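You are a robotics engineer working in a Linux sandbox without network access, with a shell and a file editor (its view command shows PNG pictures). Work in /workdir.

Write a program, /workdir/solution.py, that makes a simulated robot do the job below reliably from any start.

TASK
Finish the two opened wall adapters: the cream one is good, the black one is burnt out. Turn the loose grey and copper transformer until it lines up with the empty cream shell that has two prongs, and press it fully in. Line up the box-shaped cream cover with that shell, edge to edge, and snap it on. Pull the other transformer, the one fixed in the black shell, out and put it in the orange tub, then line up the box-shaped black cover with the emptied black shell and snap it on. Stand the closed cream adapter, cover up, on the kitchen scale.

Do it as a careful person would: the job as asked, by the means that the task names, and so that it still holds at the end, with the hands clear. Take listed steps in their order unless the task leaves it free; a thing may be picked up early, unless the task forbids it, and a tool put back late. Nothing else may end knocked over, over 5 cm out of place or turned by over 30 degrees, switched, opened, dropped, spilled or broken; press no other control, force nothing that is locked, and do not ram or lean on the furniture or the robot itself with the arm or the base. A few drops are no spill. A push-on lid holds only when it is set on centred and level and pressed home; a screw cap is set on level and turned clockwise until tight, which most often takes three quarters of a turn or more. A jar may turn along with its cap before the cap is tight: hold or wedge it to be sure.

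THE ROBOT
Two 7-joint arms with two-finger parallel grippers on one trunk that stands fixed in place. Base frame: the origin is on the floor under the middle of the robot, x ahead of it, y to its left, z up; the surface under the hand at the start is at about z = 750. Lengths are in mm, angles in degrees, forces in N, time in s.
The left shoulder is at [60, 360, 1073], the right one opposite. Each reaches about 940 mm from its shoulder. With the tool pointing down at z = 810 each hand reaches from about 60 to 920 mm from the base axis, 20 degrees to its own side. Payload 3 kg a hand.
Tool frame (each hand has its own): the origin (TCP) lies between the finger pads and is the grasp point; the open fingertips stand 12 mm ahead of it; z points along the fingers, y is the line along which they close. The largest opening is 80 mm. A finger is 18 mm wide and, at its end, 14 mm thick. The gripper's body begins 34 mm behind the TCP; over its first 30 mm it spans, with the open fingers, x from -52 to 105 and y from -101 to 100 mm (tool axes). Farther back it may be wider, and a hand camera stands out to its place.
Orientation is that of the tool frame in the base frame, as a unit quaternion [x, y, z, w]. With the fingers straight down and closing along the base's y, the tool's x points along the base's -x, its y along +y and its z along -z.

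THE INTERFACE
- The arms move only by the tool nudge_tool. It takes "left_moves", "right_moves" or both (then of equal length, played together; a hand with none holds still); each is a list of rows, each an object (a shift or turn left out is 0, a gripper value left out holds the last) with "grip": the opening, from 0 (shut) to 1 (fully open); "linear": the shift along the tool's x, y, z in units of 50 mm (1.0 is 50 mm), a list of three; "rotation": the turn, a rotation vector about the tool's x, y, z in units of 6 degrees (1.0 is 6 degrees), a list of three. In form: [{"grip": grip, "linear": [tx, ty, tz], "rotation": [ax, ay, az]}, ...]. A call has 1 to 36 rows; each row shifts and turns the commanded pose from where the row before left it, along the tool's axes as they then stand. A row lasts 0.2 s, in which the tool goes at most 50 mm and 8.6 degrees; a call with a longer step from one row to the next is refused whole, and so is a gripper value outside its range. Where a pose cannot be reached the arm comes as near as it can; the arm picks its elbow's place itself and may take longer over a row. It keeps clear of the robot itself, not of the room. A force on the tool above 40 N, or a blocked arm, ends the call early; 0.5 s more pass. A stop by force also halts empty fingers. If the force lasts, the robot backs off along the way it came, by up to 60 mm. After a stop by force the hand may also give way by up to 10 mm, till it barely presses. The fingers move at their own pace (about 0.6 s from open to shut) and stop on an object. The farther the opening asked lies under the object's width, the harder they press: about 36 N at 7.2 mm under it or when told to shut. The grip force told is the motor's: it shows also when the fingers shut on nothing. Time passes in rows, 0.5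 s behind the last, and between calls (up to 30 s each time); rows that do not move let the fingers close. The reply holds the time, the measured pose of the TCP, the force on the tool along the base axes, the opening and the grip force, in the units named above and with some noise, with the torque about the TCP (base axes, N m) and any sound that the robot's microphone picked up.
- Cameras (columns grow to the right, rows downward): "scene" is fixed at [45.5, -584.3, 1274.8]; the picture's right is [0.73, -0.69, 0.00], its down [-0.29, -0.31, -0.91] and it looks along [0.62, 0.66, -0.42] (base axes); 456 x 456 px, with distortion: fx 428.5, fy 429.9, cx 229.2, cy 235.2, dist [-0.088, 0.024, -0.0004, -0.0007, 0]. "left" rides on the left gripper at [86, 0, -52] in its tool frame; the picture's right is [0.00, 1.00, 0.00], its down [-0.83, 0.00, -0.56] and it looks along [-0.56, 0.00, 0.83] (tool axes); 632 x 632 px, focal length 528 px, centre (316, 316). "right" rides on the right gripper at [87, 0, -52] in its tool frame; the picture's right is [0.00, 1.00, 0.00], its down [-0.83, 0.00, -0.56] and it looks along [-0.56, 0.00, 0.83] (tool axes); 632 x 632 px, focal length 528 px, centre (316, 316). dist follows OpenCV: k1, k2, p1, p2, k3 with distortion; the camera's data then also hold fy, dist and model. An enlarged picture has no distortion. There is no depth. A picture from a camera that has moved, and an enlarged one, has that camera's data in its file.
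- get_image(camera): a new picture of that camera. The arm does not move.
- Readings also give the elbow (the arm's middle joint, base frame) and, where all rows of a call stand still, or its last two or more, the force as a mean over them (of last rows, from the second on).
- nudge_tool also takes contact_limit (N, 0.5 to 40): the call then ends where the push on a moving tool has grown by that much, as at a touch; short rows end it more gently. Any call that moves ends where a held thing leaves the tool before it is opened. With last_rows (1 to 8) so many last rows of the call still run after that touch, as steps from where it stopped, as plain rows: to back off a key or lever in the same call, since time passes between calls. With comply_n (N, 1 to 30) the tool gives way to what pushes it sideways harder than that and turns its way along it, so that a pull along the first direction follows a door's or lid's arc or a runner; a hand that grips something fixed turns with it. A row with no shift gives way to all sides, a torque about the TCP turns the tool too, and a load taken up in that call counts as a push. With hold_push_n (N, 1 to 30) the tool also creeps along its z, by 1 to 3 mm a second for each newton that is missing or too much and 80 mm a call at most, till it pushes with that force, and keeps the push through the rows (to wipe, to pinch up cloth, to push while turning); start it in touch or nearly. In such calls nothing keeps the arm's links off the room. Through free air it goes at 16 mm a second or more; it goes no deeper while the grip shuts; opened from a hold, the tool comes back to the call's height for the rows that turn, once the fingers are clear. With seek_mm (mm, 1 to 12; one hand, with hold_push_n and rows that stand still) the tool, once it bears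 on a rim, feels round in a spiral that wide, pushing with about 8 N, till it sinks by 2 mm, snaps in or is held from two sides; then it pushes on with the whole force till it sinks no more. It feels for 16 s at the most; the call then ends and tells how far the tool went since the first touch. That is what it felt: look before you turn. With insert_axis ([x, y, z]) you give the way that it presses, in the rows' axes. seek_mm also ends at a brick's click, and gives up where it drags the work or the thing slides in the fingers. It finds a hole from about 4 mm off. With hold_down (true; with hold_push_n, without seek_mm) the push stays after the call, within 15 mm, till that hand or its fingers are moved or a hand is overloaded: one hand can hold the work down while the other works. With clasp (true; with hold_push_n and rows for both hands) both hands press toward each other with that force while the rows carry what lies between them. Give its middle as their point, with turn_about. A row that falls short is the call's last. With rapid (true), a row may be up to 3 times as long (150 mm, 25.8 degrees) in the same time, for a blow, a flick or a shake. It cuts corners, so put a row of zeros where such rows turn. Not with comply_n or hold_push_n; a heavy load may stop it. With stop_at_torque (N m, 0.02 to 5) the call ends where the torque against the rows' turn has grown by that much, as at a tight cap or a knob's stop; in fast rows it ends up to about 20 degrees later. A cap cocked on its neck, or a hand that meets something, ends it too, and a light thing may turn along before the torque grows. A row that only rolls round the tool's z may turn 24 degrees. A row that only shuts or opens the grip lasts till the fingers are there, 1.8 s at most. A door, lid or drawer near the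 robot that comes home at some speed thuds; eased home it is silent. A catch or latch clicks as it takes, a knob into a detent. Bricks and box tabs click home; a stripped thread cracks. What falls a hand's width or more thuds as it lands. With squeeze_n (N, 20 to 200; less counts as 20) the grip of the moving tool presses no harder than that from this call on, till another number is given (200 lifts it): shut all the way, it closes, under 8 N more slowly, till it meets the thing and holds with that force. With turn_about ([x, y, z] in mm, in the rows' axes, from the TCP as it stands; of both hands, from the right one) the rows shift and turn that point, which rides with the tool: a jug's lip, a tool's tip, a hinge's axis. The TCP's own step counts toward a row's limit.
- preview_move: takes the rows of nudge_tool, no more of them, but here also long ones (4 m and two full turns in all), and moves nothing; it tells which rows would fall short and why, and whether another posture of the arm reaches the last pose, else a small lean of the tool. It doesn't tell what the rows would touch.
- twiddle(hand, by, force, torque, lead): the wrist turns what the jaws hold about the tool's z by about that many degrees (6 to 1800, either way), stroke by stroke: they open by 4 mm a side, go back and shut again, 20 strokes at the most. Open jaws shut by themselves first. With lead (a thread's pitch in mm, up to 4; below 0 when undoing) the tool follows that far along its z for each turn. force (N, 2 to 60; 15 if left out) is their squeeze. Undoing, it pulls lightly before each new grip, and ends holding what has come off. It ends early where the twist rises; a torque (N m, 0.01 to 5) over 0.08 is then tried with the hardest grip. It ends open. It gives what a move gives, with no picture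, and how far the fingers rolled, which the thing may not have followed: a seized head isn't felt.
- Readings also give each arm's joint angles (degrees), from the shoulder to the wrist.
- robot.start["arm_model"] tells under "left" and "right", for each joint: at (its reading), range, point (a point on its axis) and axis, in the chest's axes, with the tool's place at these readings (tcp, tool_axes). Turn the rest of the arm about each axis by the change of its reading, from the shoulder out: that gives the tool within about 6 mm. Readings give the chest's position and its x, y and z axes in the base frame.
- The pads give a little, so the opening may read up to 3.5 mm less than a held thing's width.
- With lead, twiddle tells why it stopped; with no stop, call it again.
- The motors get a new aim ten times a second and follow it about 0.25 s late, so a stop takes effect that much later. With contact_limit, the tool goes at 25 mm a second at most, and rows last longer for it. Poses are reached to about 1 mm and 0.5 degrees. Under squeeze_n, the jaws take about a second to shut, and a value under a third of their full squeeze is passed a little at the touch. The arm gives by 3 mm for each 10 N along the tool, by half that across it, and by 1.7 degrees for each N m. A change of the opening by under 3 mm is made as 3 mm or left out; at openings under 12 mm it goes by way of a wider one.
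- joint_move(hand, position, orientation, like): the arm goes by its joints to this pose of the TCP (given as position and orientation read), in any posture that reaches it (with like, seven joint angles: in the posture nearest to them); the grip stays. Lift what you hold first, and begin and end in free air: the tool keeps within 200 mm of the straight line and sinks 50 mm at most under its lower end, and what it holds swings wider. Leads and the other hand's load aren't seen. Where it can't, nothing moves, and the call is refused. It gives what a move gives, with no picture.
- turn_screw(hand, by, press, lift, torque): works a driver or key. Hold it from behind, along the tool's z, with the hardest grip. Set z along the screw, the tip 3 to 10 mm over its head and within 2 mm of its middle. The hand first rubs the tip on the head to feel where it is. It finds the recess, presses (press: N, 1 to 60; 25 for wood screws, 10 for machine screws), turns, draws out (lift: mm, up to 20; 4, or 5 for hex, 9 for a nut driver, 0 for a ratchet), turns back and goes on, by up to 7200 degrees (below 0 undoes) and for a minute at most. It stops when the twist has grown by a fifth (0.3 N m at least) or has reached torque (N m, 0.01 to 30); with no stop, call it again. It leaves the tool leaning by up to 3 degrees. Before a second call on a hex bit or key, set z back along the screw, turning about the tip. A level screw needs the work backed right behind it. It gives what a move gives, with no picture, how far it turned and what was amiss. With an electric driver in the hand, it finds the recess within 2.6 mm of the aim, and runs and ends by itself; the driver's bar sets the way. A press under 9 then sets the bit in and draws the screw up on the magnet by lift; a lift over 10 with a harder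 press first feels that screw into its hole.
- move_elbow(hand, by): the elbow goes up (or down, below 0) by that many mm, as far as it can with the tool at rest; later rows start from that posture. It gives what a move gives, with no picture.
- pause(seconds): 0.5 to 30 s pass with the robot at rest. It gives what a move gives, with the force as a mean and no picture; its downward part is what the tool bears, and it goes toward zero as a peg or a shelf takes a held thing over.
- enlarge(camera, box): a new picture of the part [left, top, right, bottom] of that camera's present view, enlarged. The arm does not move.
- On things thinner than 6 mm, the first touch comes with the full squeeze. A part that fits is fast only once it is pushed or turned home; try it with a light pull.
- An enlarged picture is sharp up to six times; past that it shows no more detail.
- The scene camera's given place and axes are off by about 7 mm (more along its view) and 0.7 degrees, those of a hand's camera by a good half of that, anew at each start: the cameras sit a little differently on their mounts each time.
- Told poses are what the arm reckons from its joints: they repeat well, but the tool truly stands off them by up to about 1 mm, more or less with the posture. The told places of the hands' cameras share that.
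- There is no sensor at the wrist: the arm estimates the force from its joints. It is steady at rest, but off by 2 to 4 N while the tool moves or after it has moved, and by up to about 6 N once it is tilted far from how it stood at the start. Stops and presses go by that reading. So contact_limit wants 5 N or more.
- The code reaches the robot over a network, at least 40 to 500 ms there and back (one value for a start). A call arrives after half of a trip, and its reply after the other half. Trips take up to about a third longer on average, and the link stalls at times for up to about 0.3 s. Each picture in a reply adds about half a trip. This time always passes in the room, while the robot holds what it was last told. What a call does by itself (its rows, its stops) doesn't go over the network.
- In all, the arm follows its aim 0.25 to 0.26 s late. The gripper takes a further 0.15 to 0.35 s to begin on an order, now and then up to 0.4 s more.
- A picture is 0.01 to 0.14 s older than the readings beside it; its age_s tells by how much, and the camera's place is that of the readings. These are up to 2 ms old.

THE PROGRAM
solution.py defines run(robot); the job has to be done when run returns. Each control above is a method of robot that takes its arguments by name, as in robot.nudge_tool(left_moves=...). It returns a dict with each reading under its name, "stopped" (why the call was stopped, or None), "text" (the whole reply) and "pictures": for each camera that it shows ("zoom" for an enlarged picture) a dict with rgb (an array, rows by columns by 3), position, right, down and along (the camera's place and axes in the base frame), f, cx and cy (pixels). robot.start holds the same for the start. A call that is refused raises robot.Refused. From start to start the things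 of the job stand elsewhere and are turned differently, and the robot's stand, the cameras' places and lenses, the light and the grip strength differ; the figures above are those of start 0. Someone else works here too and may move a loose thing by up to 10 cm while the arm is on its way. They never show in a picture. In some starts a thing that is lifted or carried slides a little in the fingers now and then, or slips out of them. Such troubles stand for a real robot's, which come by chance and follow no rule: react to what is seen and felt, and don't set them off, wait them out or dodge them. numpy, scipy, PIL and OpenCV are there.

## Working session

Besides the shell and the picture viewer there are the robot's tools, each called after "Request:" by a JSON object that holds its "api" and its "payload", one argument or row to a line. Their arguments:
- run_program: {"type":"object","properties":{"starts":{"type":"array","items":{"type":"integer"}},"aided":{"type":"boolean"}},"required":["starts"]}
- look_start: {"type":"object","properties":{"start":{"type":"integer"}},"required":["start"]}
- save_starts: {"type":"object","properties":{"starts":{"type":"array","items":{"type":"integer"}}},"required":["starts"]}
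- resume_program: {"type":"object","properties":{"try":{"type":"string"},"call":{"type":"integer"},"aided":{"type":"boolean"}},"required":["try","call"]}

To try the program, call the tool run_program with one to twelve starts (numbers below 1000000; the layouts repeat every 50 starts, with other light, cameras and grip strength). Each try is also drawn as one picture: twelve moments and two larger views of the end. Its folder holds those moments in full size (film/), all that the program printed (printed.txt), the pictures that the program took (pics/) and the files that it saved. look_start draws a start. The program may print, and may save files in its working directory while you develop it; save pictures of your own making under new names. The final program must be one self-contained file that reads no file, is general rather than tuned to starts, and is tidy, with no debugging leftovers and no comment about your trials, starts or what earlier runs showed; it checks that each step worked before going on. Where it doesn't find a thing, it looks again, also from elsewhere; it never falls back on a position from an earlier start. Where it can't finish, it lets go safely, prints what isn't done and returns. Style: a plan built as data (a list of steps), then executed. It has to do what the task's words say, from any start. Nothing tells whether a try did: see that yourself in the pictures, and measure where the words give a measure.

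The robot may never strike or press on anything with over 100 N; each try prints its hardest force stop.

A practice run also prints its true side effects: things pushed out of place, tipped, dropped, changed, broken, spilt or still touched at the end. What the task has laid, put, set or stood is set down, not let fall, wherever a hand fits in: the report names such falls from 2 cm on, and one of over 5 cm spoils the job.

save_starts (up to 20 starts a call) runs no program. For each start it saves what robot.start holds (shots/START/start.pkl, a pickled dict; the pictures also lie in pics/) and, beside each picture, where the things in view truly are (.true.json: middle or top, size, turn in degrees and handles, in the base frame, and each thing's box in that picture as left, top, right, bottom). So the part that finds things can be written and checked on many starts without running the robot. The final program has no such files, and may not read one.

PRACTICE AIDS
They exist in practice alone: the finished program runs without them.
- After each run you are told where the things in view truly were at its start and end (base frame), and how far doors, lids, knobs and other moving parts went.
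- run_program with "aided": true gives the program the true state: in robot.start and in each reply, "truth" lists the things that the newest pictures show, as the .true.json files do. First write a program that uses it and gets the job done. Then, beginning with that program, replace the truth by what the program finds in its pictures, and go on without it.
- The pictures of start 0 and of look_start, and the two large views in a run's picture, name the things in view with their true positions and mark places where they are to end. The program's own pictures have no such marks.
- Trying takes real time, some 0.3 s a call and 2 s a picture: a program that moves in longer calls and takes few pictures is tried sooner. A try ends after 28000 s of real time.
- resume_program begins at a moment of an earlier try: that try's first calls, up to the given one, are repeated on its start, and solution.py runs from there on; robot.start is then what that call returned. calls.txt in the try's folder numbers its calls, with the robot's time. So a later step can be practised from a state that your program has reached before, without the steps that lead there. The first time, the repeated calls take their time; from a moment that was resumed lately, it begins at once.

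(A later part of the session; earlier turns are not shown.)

View /workdir/my/m.png

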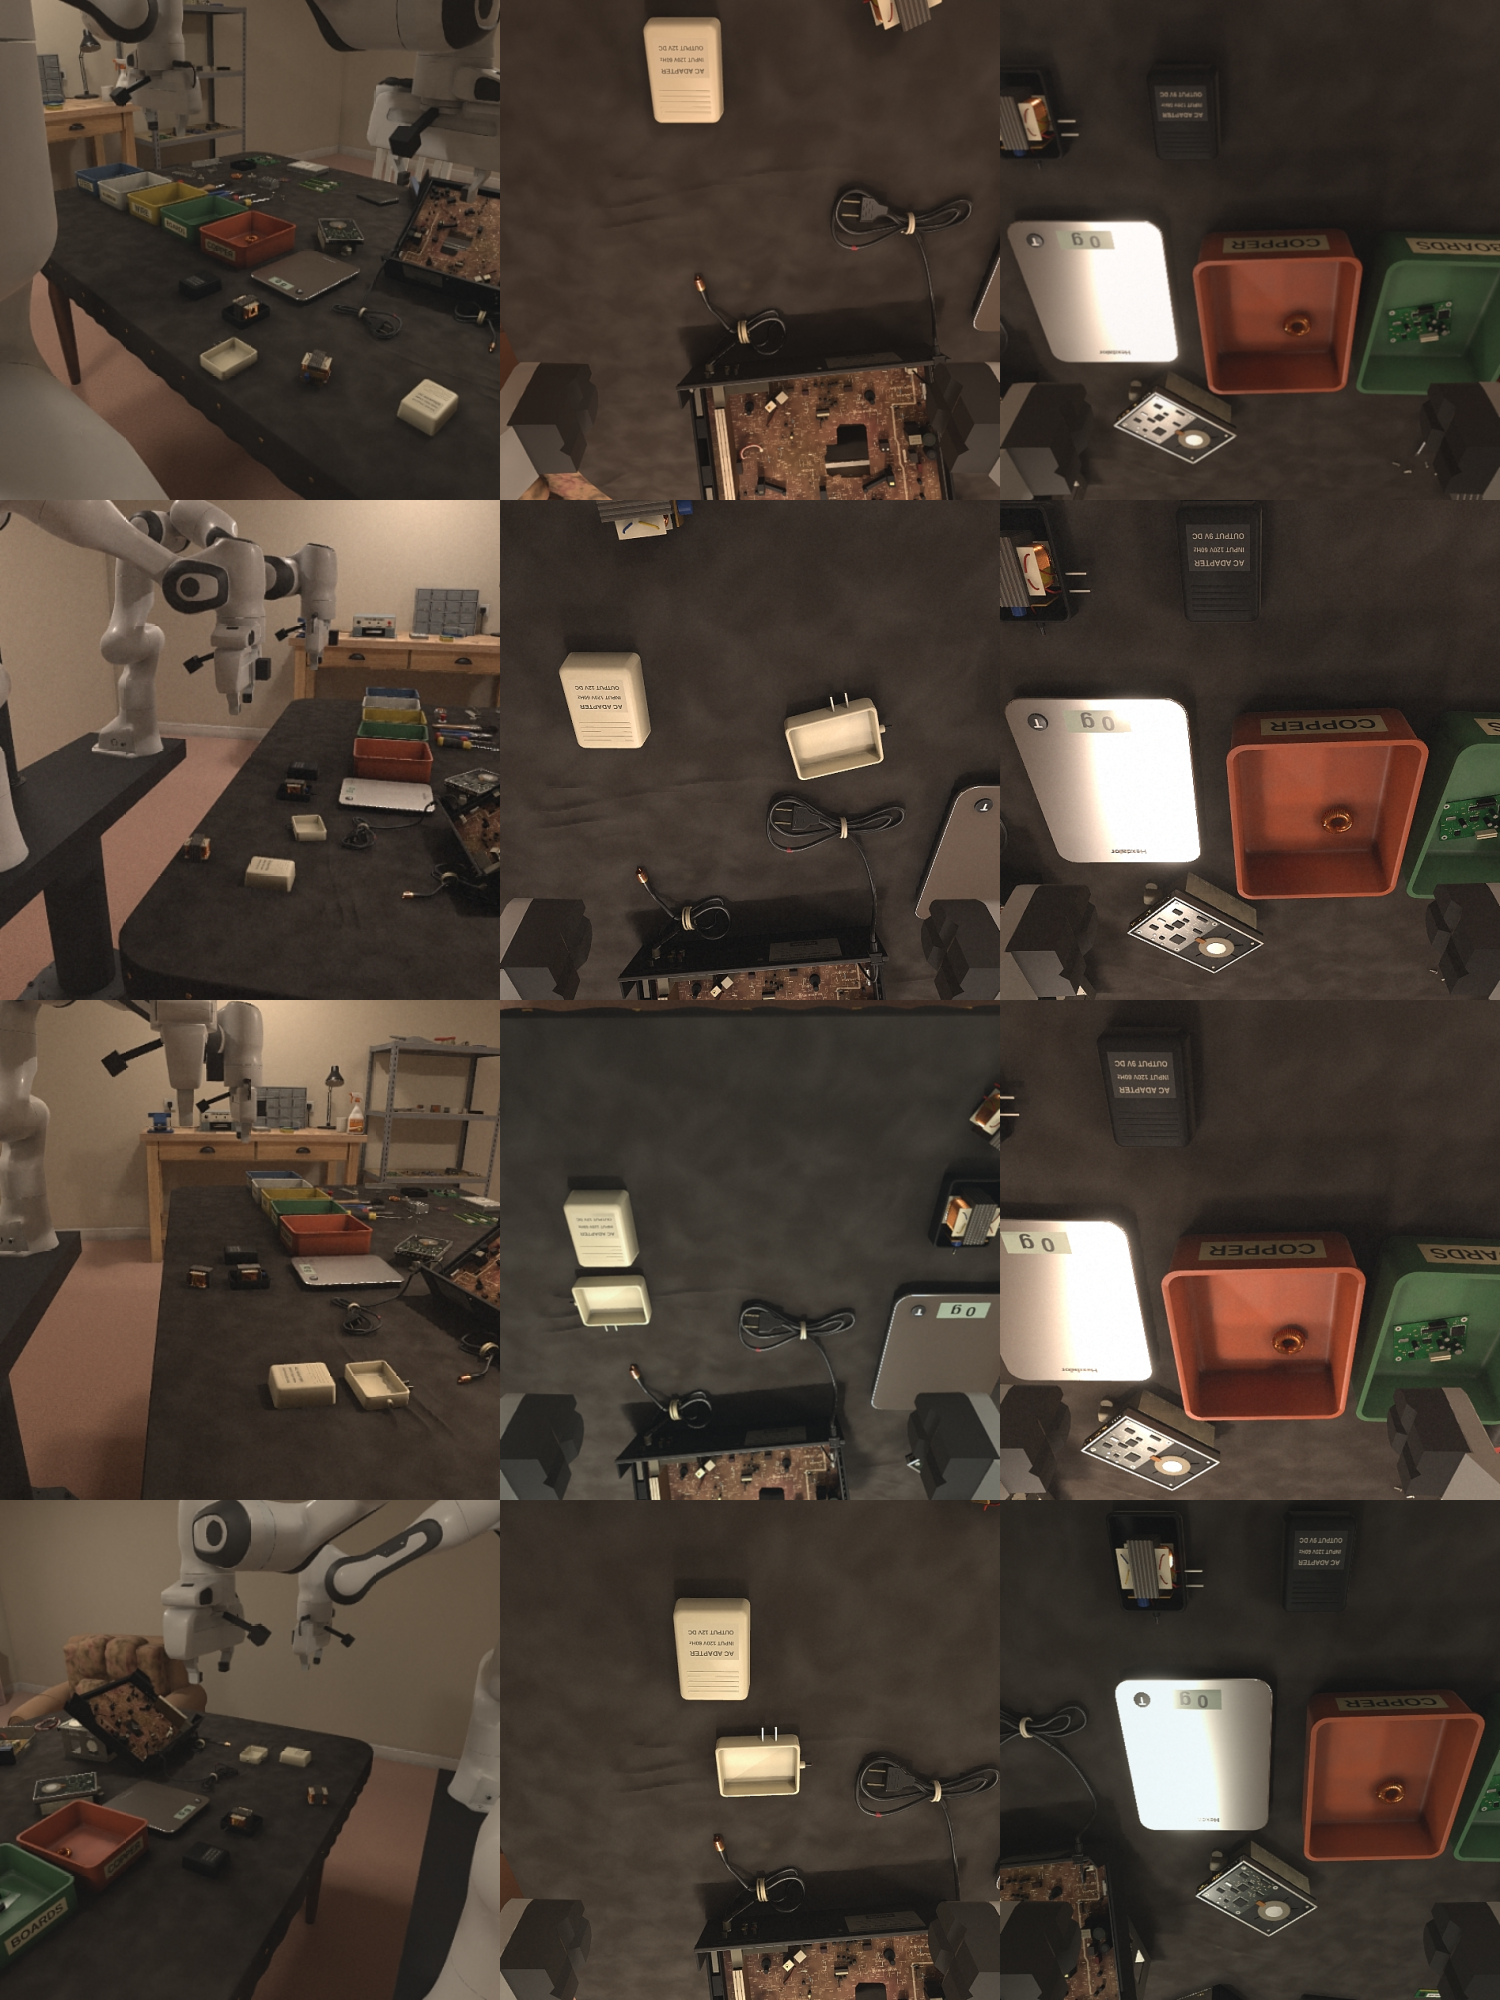

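```bash
cd /workdir; cat > lay.py <<'E'
import json,pickle,sys
import numpy as np
for s in range(40):
    d=pickle.load(open(f'shots/{s}/start.pkl','rb'))
    t=[]
    for c in ['scene','left','right']:
        for x in json.load(open(f'shots/{s}/pics/000_{c}.true.json'))['things']:
            x.pop('box',None)
            if x not in t: t.append(x)
    def g(n,f=lambda x:True):
        r=[x for x in t if x['name']==n and f(x)]
        return r
    def fm(x):
        c=x.get('centre',x.get('top')); return '(%4d %4d %4d)'%(c[0],c[1],x['yaw'])
    o=[]
    for nm,r in [('T',g('adapter transformer',lambda x:x['centre'][2]<770)),('S',g('cream adapter shell')),('BT',g('adapter transformer',lambda x:x['centre'][2]>770)),('C',sorted(g('adapter cover'),key=lambda x:x['centre'][1])),('tub',g('copper tub')),('sc',g('kitchen scale pan'))]:
        o.append(nm+''.join(fm(x) for x in r))
    print(s,' '.join(o))
E
python3 lay.py
```

```text
0 T( 555 -201  115) S( 477  -69  -89) BT( 608   23  -90) C( 620 -370  -90)( 600  170  -90) tub( 830  260  -88) sc( 838   50  -90)
1 T( 461 -262    6) S( 660 -116   17) BT( 608   73  -90) C( 620 -320  -90)( 600  220  -90) tub( 830  310  -88) sc( 838  100  -90)
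2 T( 494   26   61) S( 723 -378 -178) BT( 608   23  -90) C( 620 -370  -90)( 600  170  -90) tub( 830  260  -88) sc( 838   50  -90)
3 T( 438 -120 -154) S( 692 -280    3) BT( 558   73  -90) C( 570 -320  -90)( 550  220  -90) tub( 780  310  -88) sc( 788  100  -90)
4 T( 567 -129 -101) S( 429 -200  -97) BT( 558   73  -90) C( 570 -320  -90)( 550  220  -90) tub( 728  298  -94) sc( 788  100  -90)
5 T( 737 -241 -165) S( 524 -165   55) BT( 608  123  -90) C( 620 -270  -90)( 600  270  -90) tub( 830  360  -88) sc( 838  150  -90)
6 T( 791 -183  112) S( 482 -150   18) BT( 608  123  -90) C( 620 -270  -90)( 600  270  -90) tub( 831  333   90) sc( 838  150  -90)
7 T( 666 -282  -22) S( 441  -75   89) BT( 558   73  -90) C( 570 -320  -90)( 550  220  -90) tub( 780  310  -88) sc( 788  100  -90)
8 T( 467  -93   66) S( 639 -335  180) BT( 458   23  -90) C( 470 -370  -90)( 450  170  -90) tub( 680  260  -88) sc( 688   50  -90)
9 T( 445  -20  157) S( 750 -390 -100) BT( 608   23  -90) C( 620 -370  -90)( 600  170  -90) tub( 830  260  -88) sc( 838   50  -90)
10 T( 570  -69 -112) S( 380  -40  -55) BT( 508   73  -90) C( 520 -320  -90)( 500  220  -90) tub( 730  310  -88) sc( 738  100  -90)
11 T( 468  -84 -136) S( 631 -226  -55) BT( 608   23  -90) C( 620 -370  -90)( 600  170  -90) tub( 830  260  -88) sc( 838   50  -90)
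12 T( 578 -234  -31) S( 537 -491  172) BT( 558   23  -90) C( 570 -370  -90)( 550  170  -90) tub( 780  260  -88) sc( 788   50  -90)
13 T( 470 -178   90) S( 712 -256   38) BT( 558  123  -90) C( 570 -270  -90)( 550  270  -90) tub( 780  360  -88) sc( 788  150  -90)
14 T( 451    6 -154) S( 567  -21  174) BT( 558  123  -90) C( 570 -270  -90)( 550  270  -90) tub( 780  360  -88) sc( 788  150  -90)
15 T( 642 -276 -119) S( 480 -350  174) BT( 608   23  -90) C( 620 -370  -90)( 600  170  -90) tub( 830  260  -88) sc( 838   50  -90)
16 T( 253 -213  -80) S( 312  -77   11) BT( 408   73  -90) C( 420 -320  -90)( 400  220  -90) tub( 630  310  -88) sc( 638  100  -90)
17 T( 667  -64   -4) S( 478 -113   50) BT( 608   23  -90) C( 620 -370  -90)( 600  170  -90) tub( 830  260  -88) sc( 838   50  -90)
18 T( 592  -17  -98) S( 531 -373  148) BT( 608  123  -90) C( 620 -270  -90)( 600  270  -90) tub( 830  360  -88) sc( 838  150  -90)
19 T( 429   65  -74) S( 696 -342  -40) BT( 558   73  -90) C( 570 -320  -90)( 550  220  -90) tub( 780  310  -88) sc( 788  100  -90)
20 T( 480 -311   56) S( 720 -268 -159) BT( 608   73  -90) C( 620 -320  -90)( 600  220  -90) tub( 830  310  -88) sc( 838  100  -90)
21 T( 580  -91   40) S( 451 -233   18) BT( 558   73  -90) C( 570 -320  -90)( 550  220  -90) tub( 780  310  -88) sc( 788  100  -90)
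22 T( 556 -231   71) S( 421 -163  139) BT( 558   73  -90) C( 570 -320  -90)( 550  220  -90) tub( 780  310  -88) sc( 788  100  -90)
23 T( 628 -238  -47) S( 485 -307  143) BT( 608   73  -90) C( 620 -320  -90)( 600  220  -90) tub( 830  310  -88) sc( 838  100  -90)
24 T( 681  -50   86) S( 513 -129   82) BT( 608   73  -90) C( 620 -320  -90)( 600  220  -90) tub( 830  310  -88) sc( 838  100  -90)
25 T( 726 -228   38) S( 469 -187  120) BT( 608  123  -90) C( 620 -270  -90)( 600  270  -90) tub( 830  360  -88) sc( 838  150  -90)
26 T( 360  -49    3) S( 466 -210   22) BT( 408   73  -90) C( 420 -320  -90)( 400  220  -90) tub( 854  410 -179) sc( 638  100  -90)
27 T( 507 -228  145) S( 516  -59  168) BT( 608  123  -90) C( 620 -270  -90)( 600  270  -90) tub( 830  360  -88) sc( 838  150  -90)
28 T( 675  -53   14) S( 595 -377 -169) BT( 608  123  -90) C( 620 -270  -90)( 600  270  -90) tub( 830  360  -88) sc( 838  150  -90)
29 T( 583  -23  115) S( 437 -100 -144) BT( 558  123  -90) C( 570 -270  -90)( 550  270  -90) tub( 780  360  -88) sc( 788  150  -90)
30 T( 453  -54 -115) S( 577 -184 -174) BT( 608   73  -90) C( 620 -320  -90)( 600  220  -90) tub( 830  310  -88) sc( 838  100  -90)
31 T( 546  -77 -124) S( 473 -269  138) BT( 608   73  -90) C( 620 -320  -90)( 600  220  -90) tub( 830  310  -88) sc( 838  100  -90)
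32 T( 628 -147   -3) S( 695 -397    6) BT( 558   23  -90) C( 570 -370  -90)( 550  170  -90) tub( 740  241  -97) sc( 788   50  -90)
33 T( 479  -17   60) S( 499 -361  151) BT( 608   23  -90) C( 620 -370  -90)( 600  170  -90) tub( 614  322 -177) sc( 838   50  -90)
34 T( 589 -215   44) S( 411  -90  -33) BT( 458  123  -90) C( 470 -270  -90)( 450  270  -90) tub( 680  360  -88) sc( 688  150  -90)
35 T( 551  -96  -99) S( 500 -254   85) BT( 608   73  -90) C( 620 -320  -90)( 600  220  -90) tub( 830  310  -88) sc( 838  100  -90)
36 T( 591 -222 -130) S( 689 -263  -94) BT( 558   73  -90) C( 570 -320  -90)( 550  220  -90) tub( 780  310  -88) sc( 788  100  -90)
37 T( 561  -75 -157) S( 457 -218  -89) BT( 608   73  -90) C( 620 -320  -90)( 600  220  -90) tub( 830  310  -88) sc( 838  100  -90)
38 T( 427  -37   96) S( 547  -54    8) BT( 558   73  -90) C( 570 -320  -90)( 550  220  -90) tub( 780  310  -88) sc( 788  100  -90)
39 T( 492 -149 -168) S( 371 -223   13) BT( 458  123  -90) C( 470 -270  -90)( 450  270  -90) tub( 612  338   93) sc( 688  150  -90)
```

```bash
cd /workdir; cat > devlib.py <<'E'
import numpy as np, cv2, pickle
from scipy.spatial.transform import Rotation as Rot
DOWN=np.diag([-1.,1.,-1.])
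def rz(d): return Rot.from_euler('z',d,degrees=True).as_matrix()
def ry(d): return Rot.from_euler('y',d,degrees=True).as_matrix()
def rx(d): return Rot.from_euler('x',d,degrees=True).as_matrix()
CAM_P=np.array([86.5,0,-52.]); CAM_A=np.array([-.56,0,.828]); CAM_A/=np.linalg.norm(CAM_A)
class Bot:
    def __init__(s,robot):
        s.r=robot; s.last=robot.start; s.n=0
    def pose(s,h):
        return np.array(s.last[h+'_position'],float),Rot.from_quat(s.last[h+'_orientation']).as_matrix()
    def rows(s,p0,R0,p1,R1,step=40,rstep=7.5,grip=None):
        rv=Rot.from_matrix(R0.T@R1).as_rotvec(degrees=True)
        n=max(1,int(np.ceil(max(np.linalg.norm(p1-p0)/step,np.linalg.norm(rv)/rstep))))
        out=[]
        for i in range(n):
            R=R0@Rot.from_rotvec(rv*i/n,degrees=True).as_matrix()
            row={'linear':(R.T@(p1-p0)/n/50).tolist(),'rotation':(rv/n/6).tolist()}
            if grip is not None: row['grip']=grip
            out.append(row)
        return out
    def call(s,name,**kw):
        s.last=getattr(s.r,name)(**kw); s.n+=1
        return s.last
    def move(s,h,p,R=None,step=40,rstep=7.5,grip=None,verbose=True,**kw):
        p0,R0=s.pose(h); R=R0 if R is None else R; p=np.array(p,float)
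        rows=s.rows(p0,R0,p,R,step,rstep,grip)
        for i in range(0,len(rows),36):
            r=s.call('nudge_tool',**{h+'_moves':rows[i:i+36]},**kw)
            if r['stopped']: break
        p1,R1=s.pose(h)
        if verbose: print(s.n,'move',h,np.round(p,1),'err',np.round(p1-p,1),np.round(Rot.from_matrix(R1@R.T).as_rotvec(degrees=True),1),'F',r[h+'_wrist_force'],'w',r[h+'_gripper_width'],r['stopped'],extra(r))
        return r
    def grip(s,h,g,**kw):
        r=s.call('nudge_tool',**{h+'_moves':[{'grip':g}]},**kw)
        print(s.n,'grip',h,g,r[h+'_gripper_width'],r[h+'_gripper_force'],'F',r[h+'_wrist_force'],r['stopped'],extra(r))
        return r
    def view(s,h,target,dist,R):
        p=np.array(target,float)-R@(CAM_P+CAM_A*dist)
        return s.move(h,p,R)
    def pic(s,h,name=None):
        r=s.r.get_image(camera=h); s.n+=1
        if name: pickle.dump(dict(pic=r['pictures'][h],truth=r.get('truth'),pose=s.pose(h) if h!='scene' else None),open(name+'.pkl','wb'))
        return r
def extra(r):
    return [l for l in r['text'].split('\n') if not l.startswith(('left_','right_','time','chest'))]
E
cat > solution.py <<'E'
import sys; sys.path.insert(0,'/workdir')
from devlib import *
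def run(robot):
    b=Bot(robot)
    import os; print(os.getcwd())
    print(robot.start.keys()); print(robot.start['truth'])
    # right: shell, transformer, cover
    Rv=lambda yaw,tilt: rz(yaw)@ry(tilt)@DOWN
    r=b.view('right',[477,-69,765],200,Rv(0,34)); print(r['text'], r['pictures'].keys())
    r=b.pic('right','shell_top'); print(r['text'],r.keys())
    b.view('right',[555,-201,775],200,Rv(0,34)); b.pic('right','tr_top')
    b.view('right',[555,-201,775],170,Rv(25,0)); b.pic('right','tr_a')
    b.view('right',[555,-201,775],170,Rv(-65,0)); b.pic('right','tr_b')
    b.view('right',[555,-201,775],170,Rv(115,0)); b.pic('right','tr_c')
    b.view('right',[620,-370,775],200,Rv(0,34)); b.pic('right','cov_top')
    b.view('right',[620,-370,775],170,Rv(0,0)); b.pic('right','cov_a')
    b.move('right',[500,-350,1050],DOWN)
    b.view('left',[600,20,775],200,Rv(0,34)); b.pic('left','bs_top')
    b.view('left',[600,20,775],170,Rv(0,0)); b.pic('left','bs_a')
    b.view('left',[600,20,775],170,Rv(-90,0)); b.pic('left','bs_b')
    b.view('left',[477,-69,765],170,Rv(-90,0)); b.pic('left','shell_a')
    b.view('left',[600,170,775],200,Rv(0,34)); b.pic('left','bc_top')
E
```

```text
(no output)
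```

Request:
{"api": "run_program", "payload": {
  "starts": [0],
  "aided": true
}}

```text
start 0: the program ran to its end; ended at 33 s after 25 calls; force stops 0; side effects: none; picture: runs/003_start0/film.png
truly, at the start (base frame, mm): adapter transformer middle [555.0, -201.0, 769.0], turned 115.0 degrees; cream adapter shell top [477.0, -69.0, 753.0], turned -89.0 degrees; wall adapter middle [483.0, -61.0, 761.0], turned -89.0 degrees; adapter transformer middle [608.0, 23.0, 772.0], turned -90.0 degrees; copper tub middle [830.0, 260.0, 782.0], turned -88.0 degrees; wall adapter middle [607.0, 28.0, 761.0], turned -90.0 degrees; kitchen scale pan top [838.0, 50.0, 768.0], turned -90.0 degrees; adapter cover middle [620.0, -370.0, 765.0], turned -90.0 degrees; adapter cover middle [600.0, 170.0, 765.0], turned -90.0 degrees; bundled power cord middle [768.0, -153.0, 763.0], turned -90.0 degrees; gold cable connector middle [873.0, -372.0, 756.0], turned -167.0 degrees; kitchen scale tare button middle [734.0, -5.0, 769.0], slid to -0.0 (shut 0.0, open 2.0); antenna cable end middle [910.0, -355.0, 761.0]
truly, at the end (base frame, mm): adapter transformer middle [555.0, -201.0, 769.0], turned 115.0 degrees; cream adapter shell top [477.0, -69.0, 753.0], turned -89.0 degrees; wall adapter middle [483.0, -61.0, 761.0], turned -89.0 degrees; adapter transformer middle [608.0, 23.0, 772.0], turned -90.0 degrees; copper tub middle [830.0, 260.0, 782.0], turned -88.0 degrees; wall adapter middle [607.0, 28.0, 761.0], turned -90.0 degrees; kitchen scale pan top [838.0, 50.0, 768.0], turned -90.0 degrees; adapter cover middle [600.0, 170.0, 765.0], turned -90.0 degrees; kitchen scale tare button middle [734.0, -5.0, 769.0], slid to -0.0 (shut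 0.0, open 2.0); kitchen scale middle [820.0, 50.0, 759.0], turned -90.0 degrees; small copper coil middle [870.0, 290.0, 760.0], turned -90.0 degrees; adapter cover middle [620.0, -370.0, 765.0], turned -90.0 degrees; boards tub middle [834.0, 450.0, 782.0], turned -92.0 degrees; power lead middle [864.0, -101.0, 767.0]; bundled power cord middle [768.0, -153.0, 763.0], turned -90.0 degrees; cord strain relief middle [919.0, -97.0, 818.0], turned -81.0 degrees
truly, parts that move: kitchen scale tare button slides from 0 (shut) to 2 (open) mm: -0 at the start, -0 to -0 on the way, -0 at the end
, -273.0, 1297.0]
right joints allow a turn about the tool's z of: [100.0, -270.0]
chest position: [-0.2, -0.2, 1073.2]
chest axes: [[1.0, 0.0, 0.0002], [0.0, 1.0, 0.0001], [-0.0002, -0.0001, 1.0]] dict_keys([])
taken dict_keys(['stopped', 'text', 'taken', 'truth', 'pictures'])
3 move right [ 597.4 -201.   883.5] err [-0.4 -0.2  0.6] [ 0.1 -0.2 -0. ] F [1.4, 2.2, -0.7] w 80.0 None ["right joints allow a turn about the tool's z of: [120.0, -260.0]"]
5 move right [ 547.1 -204.7  863.8] err [ 0.6 -0.2  0.6] [-0.1 -0.1 -0. ] F [1.1, 2.0, 1.2] w 80.0 None ["right joints allow a turn about the tool's z of: [130.0, -240.0]"]
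7 move right [ 551.3 -193.1  863.8] err [-0.2  0.3  0.6] [-0.1  0.1 -0.1] F [0.2, 0.3, 0.4] w 80.0 None ["right joints allow a turn about the tool's z of: [40.0, -330.0]"]
9 move right [ 558.7 -208.9  863.8] err [-4.7  9.1  0.3] [ 0.  -0.2 96.8] F [0.7, -0.2, -0.7] w 80.0 None ['right hand out of reach, approached as far as the arm can: row 12 (row 12: joint 7 at its end (1 is at the shoulder); short by 1.0 mm and 7.0 degrees)', "right joints allow a turn about the tool's z of: [0.0, -330.0]"]
11 move right [ 662.4 -370.   883.5] err [-0.6 -1.  -0. ] [-0.1 -0.  -0.1] F [1.2, 3.7, -1.0] w 80.0 None ["right joints allow a turn about the tool's z of: [150.0, -200.0]"]
13 move right [ 611.3 -370.   863.8] err [-0.6 -0.1  0.5] [-0.1  0.3 -0.1] F [1.2, 0.9, 0.3] w 80.0 None ["right joints allow a turn about the tool's z of: [160.0, -200.0]"]
15 move right [ 500. -350. 1050.] err [ 0.  -0.1 -0.4] [ 0.  -0.3 -0.1] F [0.6, -0.8, -0.9] w 80.0 None ["right joints allow a turn about the tool's z of: [170.0, -200.0]"]
16 move left [642.4  20.  883.5] err [-0.4 -0.3  1.1] [-0.1 -0.2  0. ] F [-1.2, -0.3, 1.3] w 80.0 None ["left joints allow a turn about the tool's z of: [250.0, -100.0]"]
18 move left [591.3  20.  863.8] err [ 0.4  0.9 -0.5] [-0.1  0.3  0.3] F [-0.6, 0.0, -1.7] w 80.0 None ["left joints allow a turn about the tool's z of: [270.0, -110.0]"]
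20 move left [600.   28.7 863.8] err [ 0.2 -0.9 -0.7] [ 0.3 -0.2 -0.4] F [-2.0, -0.8, 1.2] w 80.0 None ["left joints allow a turn about the tool's z of: [180.0, -200.0]"]
22 move left [477.  -60.3 853.8] err [-0.1 -0.4 -0.2] [-0.1 -0.1 -0.2] F [0.1, 0.4, 1.6] w 80.0 None ["left joints allow a turn about the tool's z of: [200.0, -180.0]"]
24 move left [642.4 170.  883.5] err [-0.8  0.5  0.6] [-0.  -0.2  0.3] F [-1.1, -1.0, 0.0] w 80.0 None ["left joints allow a turn about the tool's z of: [250.0, -110.0]"]
```

```bash
cd /workdir; ls runs/003_start0 runs/003_start0/pics; head -c 2500 runs/003_start0/printed.txt | tail -c 1200; cat runs/003_start0/calls.txt | head -5 | cut -c1-300; cat > mont.py <<'E'
import sys,pickle,cv2,numpy as np
d=sys.argv[1]; names=sys.argv[2:]
ims=[]
for n in names:
    im=pickle.load(open(f'{d}/{n}.pkl','rb'))['pic']['rgb'][:,:,::-1].copy()
    cv2.putText(im,n,(5,20),0,.6,(0,255,255),1); ims.append(im)
c=3 if len(ims)>4 else 2
while len(ims)%c: ims.append(ims[0]*0)
cv2.imwrite('my/m.png',np.vstack([np.hstack(ims[i:i+c]) for i in range(0,len(ims),c)]))
E
python3 mont.py runs/003_start0 shell_top tr_top tr_a tr_b tr_c cov_top
```

```text
runs/003_start0:
bc_top.pkl
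bs_a.pkl
bs_b.pkl
bs_top.pkl
calls.txt
cov_a.pkl
cov_top.pkl
film
film.png
pics
printed.txt
shell_a.pkl
shell_top.pkl
solution.py
tr_a.pkl
tr_b.pkl
tr_c.pkl
tr_top.pkl

runs/003_start0/pics:
000_left.json
000_left.png
000_right.json
000_right.png
000_scene.json
000_scene.png
002_right.json
002_right.png
004_right.json
004_right.png
007_right.json
007_right.png
009_right.json
009_right.png
012_right.json
012_right.png
014_right.json
014_right.png
017_right.json
017_right.png
020_left.json
020_left.png
023_left.json
023_left.png
025_left.json
025_left.png
028_left.json
028_left.png
030_left.json
030_left.png
an', 'top': [838.0, 50.0, 768.0], 'size': [146.0, 140.0], 'yaw': -90.0}, {'name': 'adapter cover', 'centre': [620.0, -370.0, 765.0], 'size': [62.0, 82.0, 30.0], 'yaw': -90.0, 'tilt': 0, 'foot_top_z': [750.0, 780.0]}, {'name': 'adapter cover', 'centre': [600.0, 170.0, 765.0], 'size': [62.0, 82.0, 30.0], 'yaw': -90.0, 'tilt': 0, 'foot_top_z': [750.0, 780.0]}, {'name': 'bundled power cord', 'centre': [768.0, -153.0, 763.0], 'size': [152.0, 71.0, 28.0], 'yaw': -90.0, 'tilt': 3, 'foot_top_z': [746.0, 780.0]}, {'name': 'gold cable connector', 'centre': [873.0, -372.0, 756.0], 'size': [42.0, 11.0, 11.0], 'yaw': -167.0, 'tilt': 0, 'foot_top_z': [750.0, 761.0]}, {'name': 'kitchen scale tare button', 'centre': [734.0, -5.0, 769.0], 'handles': [[734.0, -5.0, 771.0]], 'moves': 'slides', 'axis': [0.0, 0.0, -1.0], 'now': -0.0, 'shut_open': [0.0, 2.0]}, {'name': 'antenna cable end', 'centre': [910.0, -355.0, 761.0], 'corners': [[924.0, -342.0, 767.0], [924.0, -342.0, 767.0], [894.0, -367.0, 755.0], [894.0, -367.0, 755.0]], 'top_z': 767.0}]
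1 move right [519.4 -69.  873.5] err [ 0.   0.  -0.5] [0.1 0.2 0.2] F [3.2, 0.8, -0.6] w 80.0 None ["right joints allow a turn about the tool's z of: [100.0, -1 2.4 s nudge_tool
2 2.4 s get_image
3 3.9 s nudge_tool
4 3.9 s get_image
5 5.8 s nudge_tool
```

View /workdir/my/m.png

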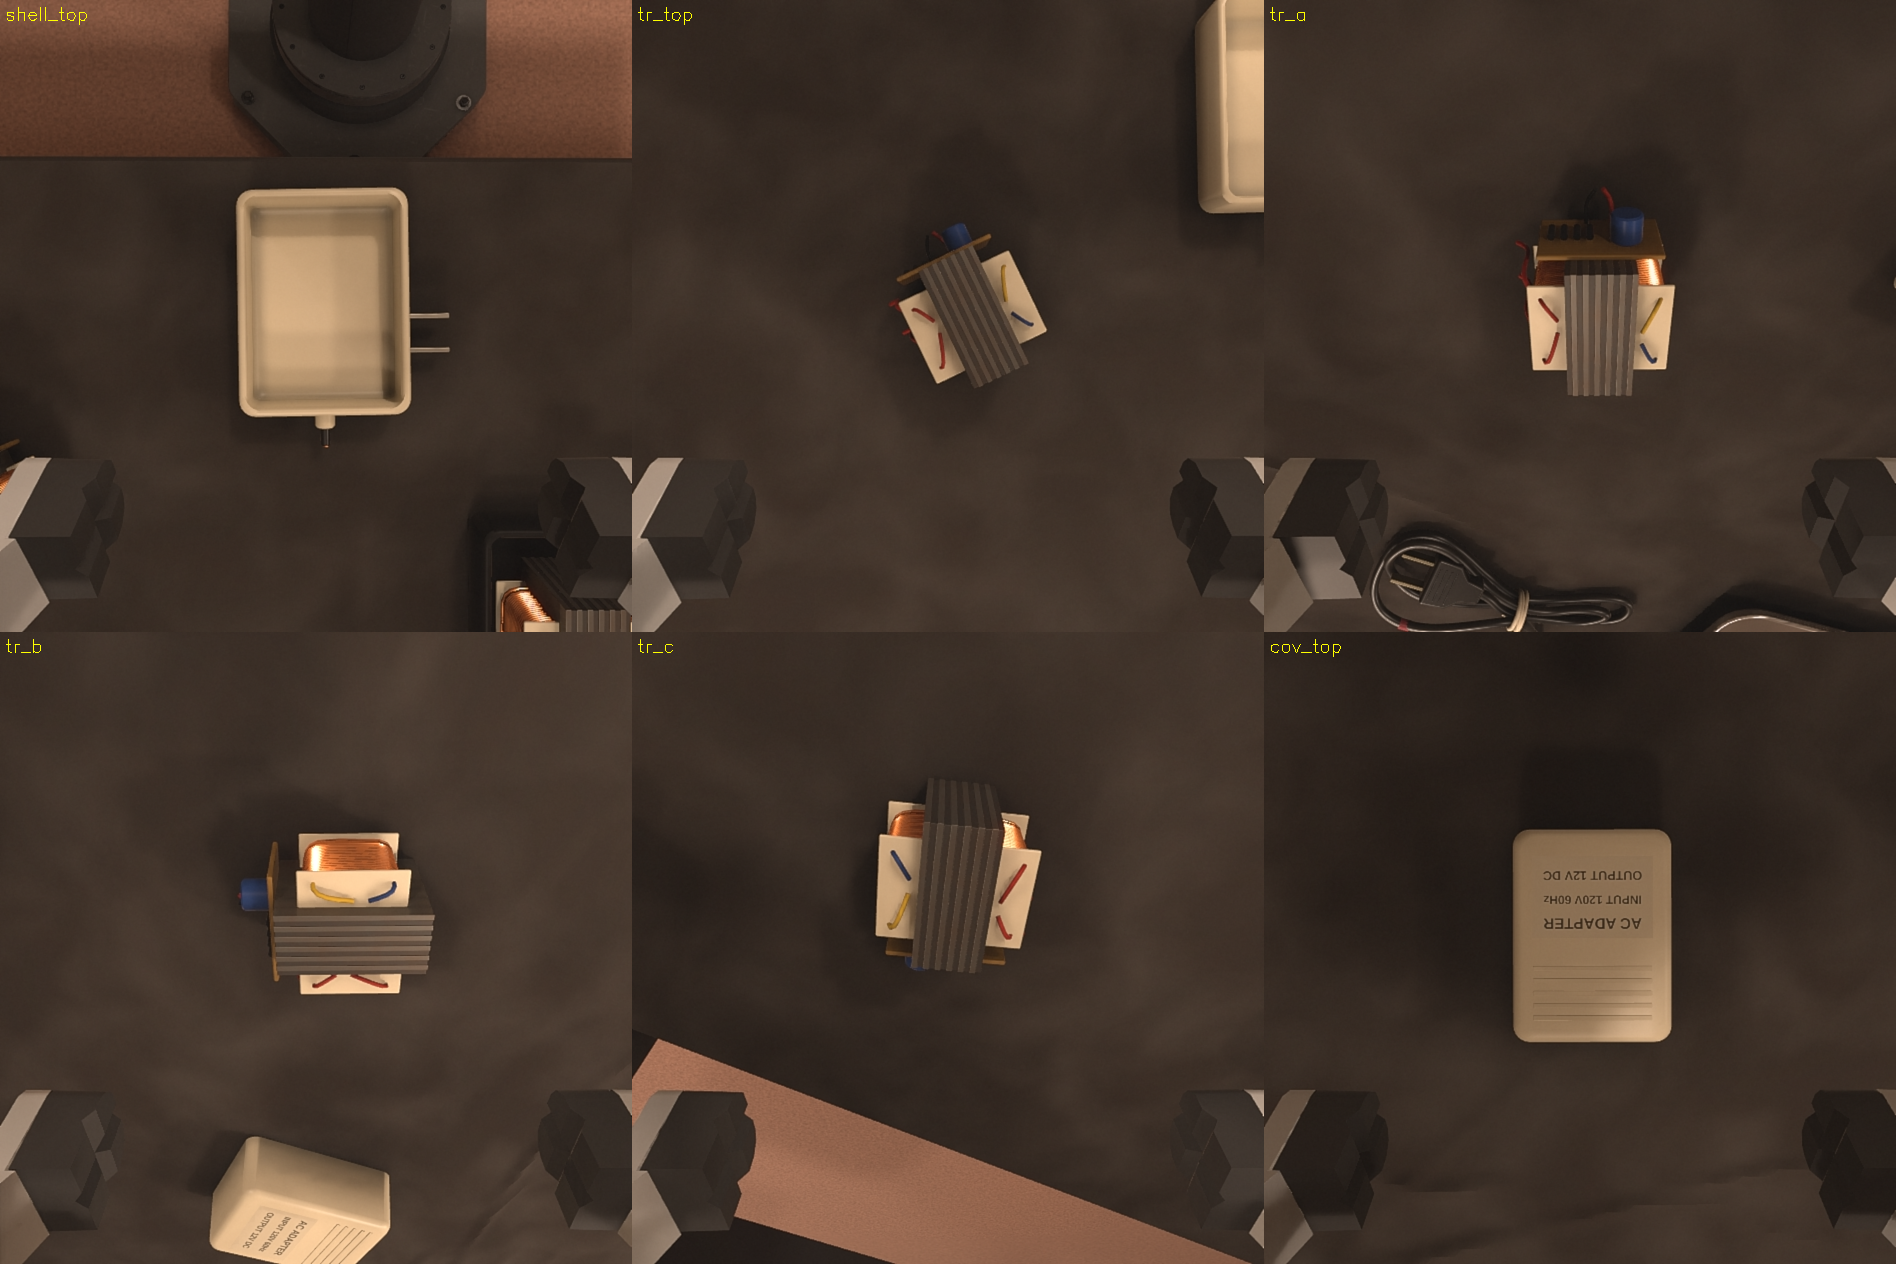

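```bash
cd /workdir; python3 mont.py runs/003_start0 bs_top bs_a bs_b shell_a bc_top cov_a
```

```text
(no output)
```

View /workdir/my/m.png

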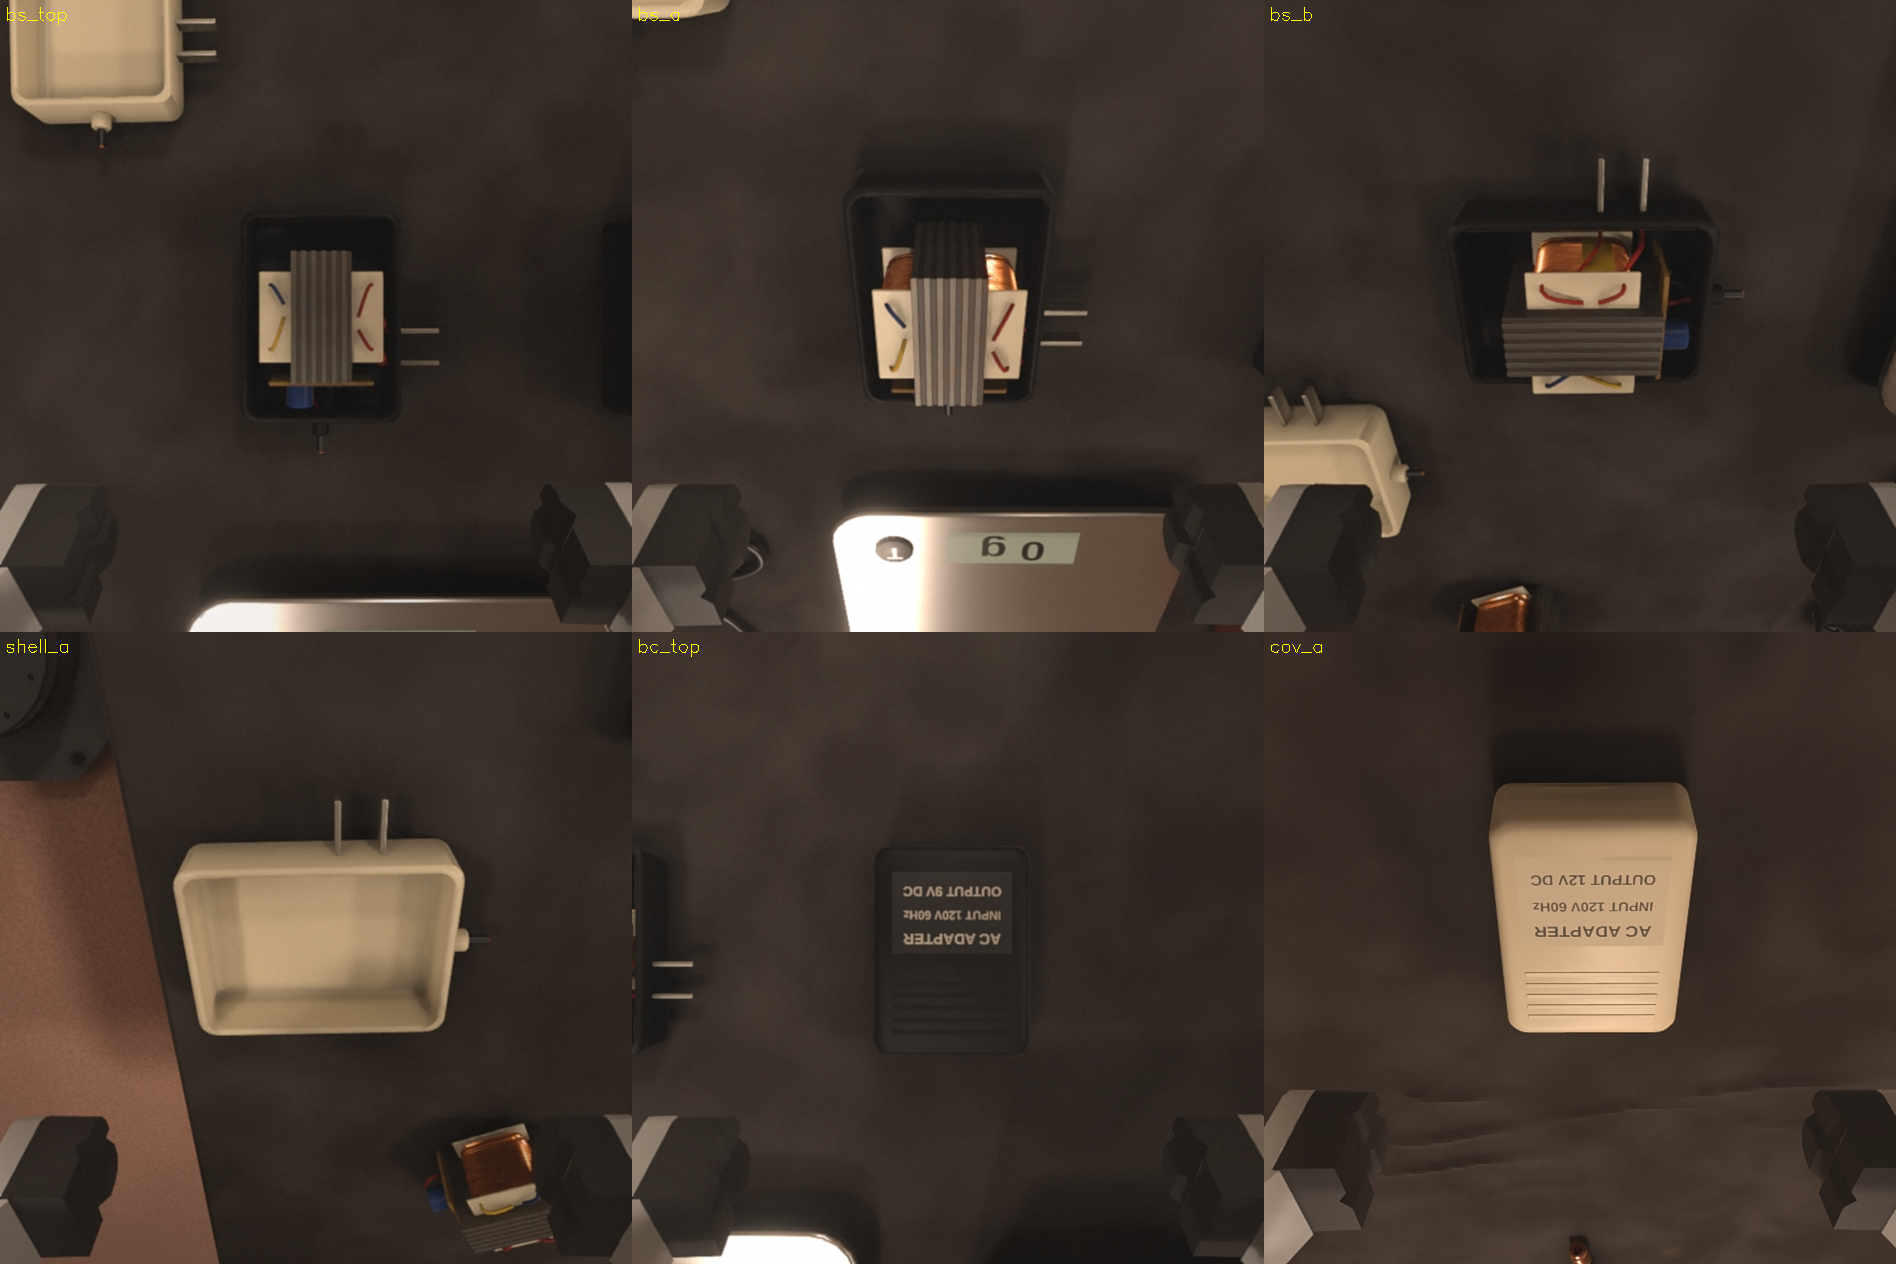

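```bash
cd /workdir; cat >> devlib.py <<'E'
def T(r,names=('adapter','shell')):
    for x in r.get('truth') or []:
        if any(n in x['name'] for n in names): print('     ',x['name'],x.get('centre',x.get('top')),x.get('yaw'),x.get('tilt'),x.get('foot_top_z'),{k:v for k,v in x.items() if k not in('name','centre','top','yaw','tilt','foot_top_z','size','box')} or '')
def extra(r):
    return [l for l in r['text'].split('\n') if not l.startswith(('left_','right_','time','chest')) and 'joints allow' not in l] or ''
E
cat > solution.py <<'E'
import sys; sys.path.insert(0,'/workdir')
from devlib import *
def run(robot):
    b=Bot(robot); h='right'
    # transformer local frame: yaw 115, bbox centre offset (-2,6.5)
    c=np.array([555,-201,0.])-rz(115)@np.array([-2,6.5,0])
    print(c)
    # grip along the core length: tool y along local y
    R=rz(115-180)@DOWN
    b.move(h,[c[0],c[1],850],R,grip=.9)
    b.move(h,[c[0],c[1],783],R,contact_limit=8)
    b.pic(h,'pre')
    b.grip(h,0,squeeze_n=50)
    T(b.pic(h,'held'))
    b.move(h,[c[0],c[1],830],R)
    R2=rz(-89-180)@DOWN
    s=np.array([477,-69,0.])
    R2=rz(91)@DOWN
    print(b.r.preview_move(right_moves=[{'rotation':[0,0,(360-156)/6]}])['text'])
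    b.move(h,[520,-150,830],rz(-160)@DOWN)
    b.move(h,[s[0],s[1],830],R2)
    T(b.pic(h,'over'))
    b.move(h,[s[0],s[1],800],R2)
    b.move(h,[s[0],s[1],780],R2,step=2,contact_limit=6)
    T(b.pic(h,'touch'))
    for i in range(8):
        p,_=b.pose(h)
        r=b.call('nudge_tool',right_moves=[{'linear':[0,0,.5/50]}]*3+[{}]*3); print(r['right_position'],r['right_wrist_force'],r['right_wrist_torque'],r['stopped'],extra(r))
        if abs(r['right_wrist_force'][2])>30: break
    T(b.pic(h,'pressed'))
    b.grip(h,.9)
    b.move(h,[s[0],s[1],860],R2)
    T(b.pic(h,'released'))
E
```

```text
(no output)
```

Request:
{"api": "run_program", "payload": {
  "starts": [0],
  "aided": true
}}

```text
start 0: the program ran to its end; ended at 43 s after 26 calls; force stops 0; side effects: none; picture: runs/004_start0/film.png
truly, at the start (base frame, mm): adapter transformer middle [555.0, -201.0, 769.0], turned 115.0 degrees; cream adapter shell top [477.0, -69.0, 753.0], turned -89.0 degrees; wall adapter middle [483.0, -61.0, 761.0], turned -89.0 degrees; adapter transformer middle [608.0, 23.0, 772.0], turned -90.0 degrees; copper tub middle [830.0, 260.0, 782.0], turned -88.0 degrees; wall adapter middle [607.0, 28.0, 761.0], turned -90.0 degrees; kitchen scale pan top [838.0, 50.0, 768.0], turned -90.0 degrees; adapter cover middle [620.0, -370.0, 765.0], turned -90.0 degrees; adapter cover middle [600.0, 170.0, 765.0], turned -90.0 degrees; bundled power cord middle [768.0, -153.0, 763.0], turned -90.0 degrees; gold cable connector middle [873.0, -372.0, 756.0], turned -167.0 degrees; kitchen scale tare button middle [734.0, -5.0, 769.0], slid to -0.0 (shut 0.0, open 2.0); antenna cable end middle [910.0, -355.0, 761.0]
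truly, at the end (base frame, mm): adapter transformer middle [533.0, -135.0, 781.0], turned 42.0 degrees; cream adapter shell top [476.0, -68.0, 753.0], turned -88.0 degrees; wall adapter middle [482.0, -60.0, 761.0], turned -88.0 degrees; adapter transformer middle [608.0, 23.0, 772.0], turned -90.0 degrees; copper tub middle [830.0, 260.0, 782.0], turned -88.0 degrees; wall adapter middle [607.0, 28.0, 761.0], turned -90.0 degrees; kitchen scale pan top [838.0, 50.0, 768.0], turned -90.0 degrees; kitchen scale tare button middle [734.0, -5.0, 769.0], slid to -0.0 (shut 0.0, open 2.0); bundled power cord middle [768.0, -153.0, 763.0], turned -90.0 degrees; adapter cover middle [620.0, -370.0, 765.0], turned -90.0 degrees; adapter cover middle [600.0, 170.0, 765.0], turned -90.0 degrees; kitchen scale middle [820.0, 50.0, 759.0], turned -90.0 degrees; power lead middle [864.0, -101.0, 767.0]; cord strain relief middle [919.0, -97.0, 818.0], turned -81.0 degrees; inner power wire middle [956.0, -100.0, 820.0]; gold cable connector middle [873.0, -372.0, 756.0], turned -167.0 degrees
truly, parts that move: kitchen scale tare button slides from 0 (shut) to 2 (open) mm: -0 at the start, -0 to -0 on the way, -0 at the end
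ut of reach, approached as far as the arm can: row 1 (row 1: joint 7 at its end (1 is at the shoulder); short by 6.0 mm and 7.0 degrees)']
12 move right [477. -69. 780.] err [ 37.2 -43.6  64.5] [ -0.2  -5.5 128.7] F [1.1, 0.1, -1.9] w 56.4 None 
      adapter transformer [511.0, -112.0, 830.0] 39.0 4 [808.0, 851.0] 
      cream adapter shell [477.0, -69.0, 753.0] -89.0 None None 
      wall adapter [483.0, -61.0, 761.0] -89.0 0 [750.0, 772.0] 
      adapter transformer [608.0, 23.0, 772.0] -90.0 0 [753.0, 791.0] 
      wall adapter [607.0, 28.0, 761.0] -90.0 0 [750.0, 772.0] 
      adapter cover [620.0, -370.0, 765.0] -90.0 0 [750.0, 780.0] 
      adapter cover [600.0, 170.0, 765.0] -90.0 0 [750.0, 780.0] 
[514.1, -112.5, 843.1] [0.8, -0.2, -2.2] [-0.08, 0.16, 0.07] None 
[514.3, -112.5, 841.8] [1.0, 0.4, -2.1] [-0.15, 0.15, 0.06] None 
[514.4, -112.7, 840.1] [-0.1, 0.2, -1.7] [-0.16, 0.09, 0.06] None 
[514.3, -112.4, 838.3] [0.2, -0.2, -1.6] [-0.12, 0.11, 0.08] None 
[514.1, -112.4, 836.5] [-0.1, 0.3, -2.4] [-0.17, 0.08, 0.05] None 
[514.0, -112.3, 835.7] [0.1, 0.5, -2.2] [-0.18, 0.09, 0.05] None 
[514.9, -111.6, 833.9] [0.3, 0.6, -2.0] [-0.21, 0.07, 0.04] None 
[515.0, -111.5, 832.4] [0.1, 0.1, -2.6] [-0.17, 0.06, 0.07] None 
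      adapter transformer [512.0, -111.0, 818.0] 39.0 4 [796.0, 839.0] 
      cream adapter shell [477.0, -69.0, 753.0] -89.0 None None 
      wall adapter [483.0, -61.0, 761.0] -89.0 0 [750.0, 772.0] 
      adapter transformer [608.0, 23.0, 772.0] -90.0 0 [753.0, 791.0] 
      wall adapter [607.0, 28.0, 761.0] -90.0 0 [750.0, 772.0] 
      adapter cover [620.0, -370.0, 765.0] -90.0 0 [750.0, 780.0] 
      adapter cover [600.0, 170.0, 765.0] -90.0 0 [750.0, 780.0] 
23 grip right 0.9 72.5 0.0 F [0.3, -0.8, 0.0] None 
24 move right [477. -69. 860.] err [ 38.  -42.5 -27.6] [ -0.2  -5.5 128.7] F [0.3, -0.8, 0.0] w 72.5 None ['right hand out of reach, approached as far as the arm can: row 1 (row 1: joint 7 at its end (1 is at the shoulder); short by 3.0 mm and 7.0 degrees)']
      adapter transformer [533.0, -135.0, 781.0] 42.0 90 [750.0, 811.0] 
      cream adapter shell [476.0, -68.0, 753.0] -88.0 None None 
      wall adapter [482.0, -60.0, 761.0] -88.0 0 [750.0, 772.0] 
      adapter transformer [608.0, 23.0, 772.0] -90.0 0 [753.0, 791.0] 
      wall adapter [607.0, 28.0, 761.0] -90.0 0 [750.0, 772.0] 
      adapter cover [620.0, -370.0, 765.0] -90.0 0 [750.0, 780.0] 
      adapter cover [600.0, 170.0, 765.0] -90.0 0 [750.0, 780.0]
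```

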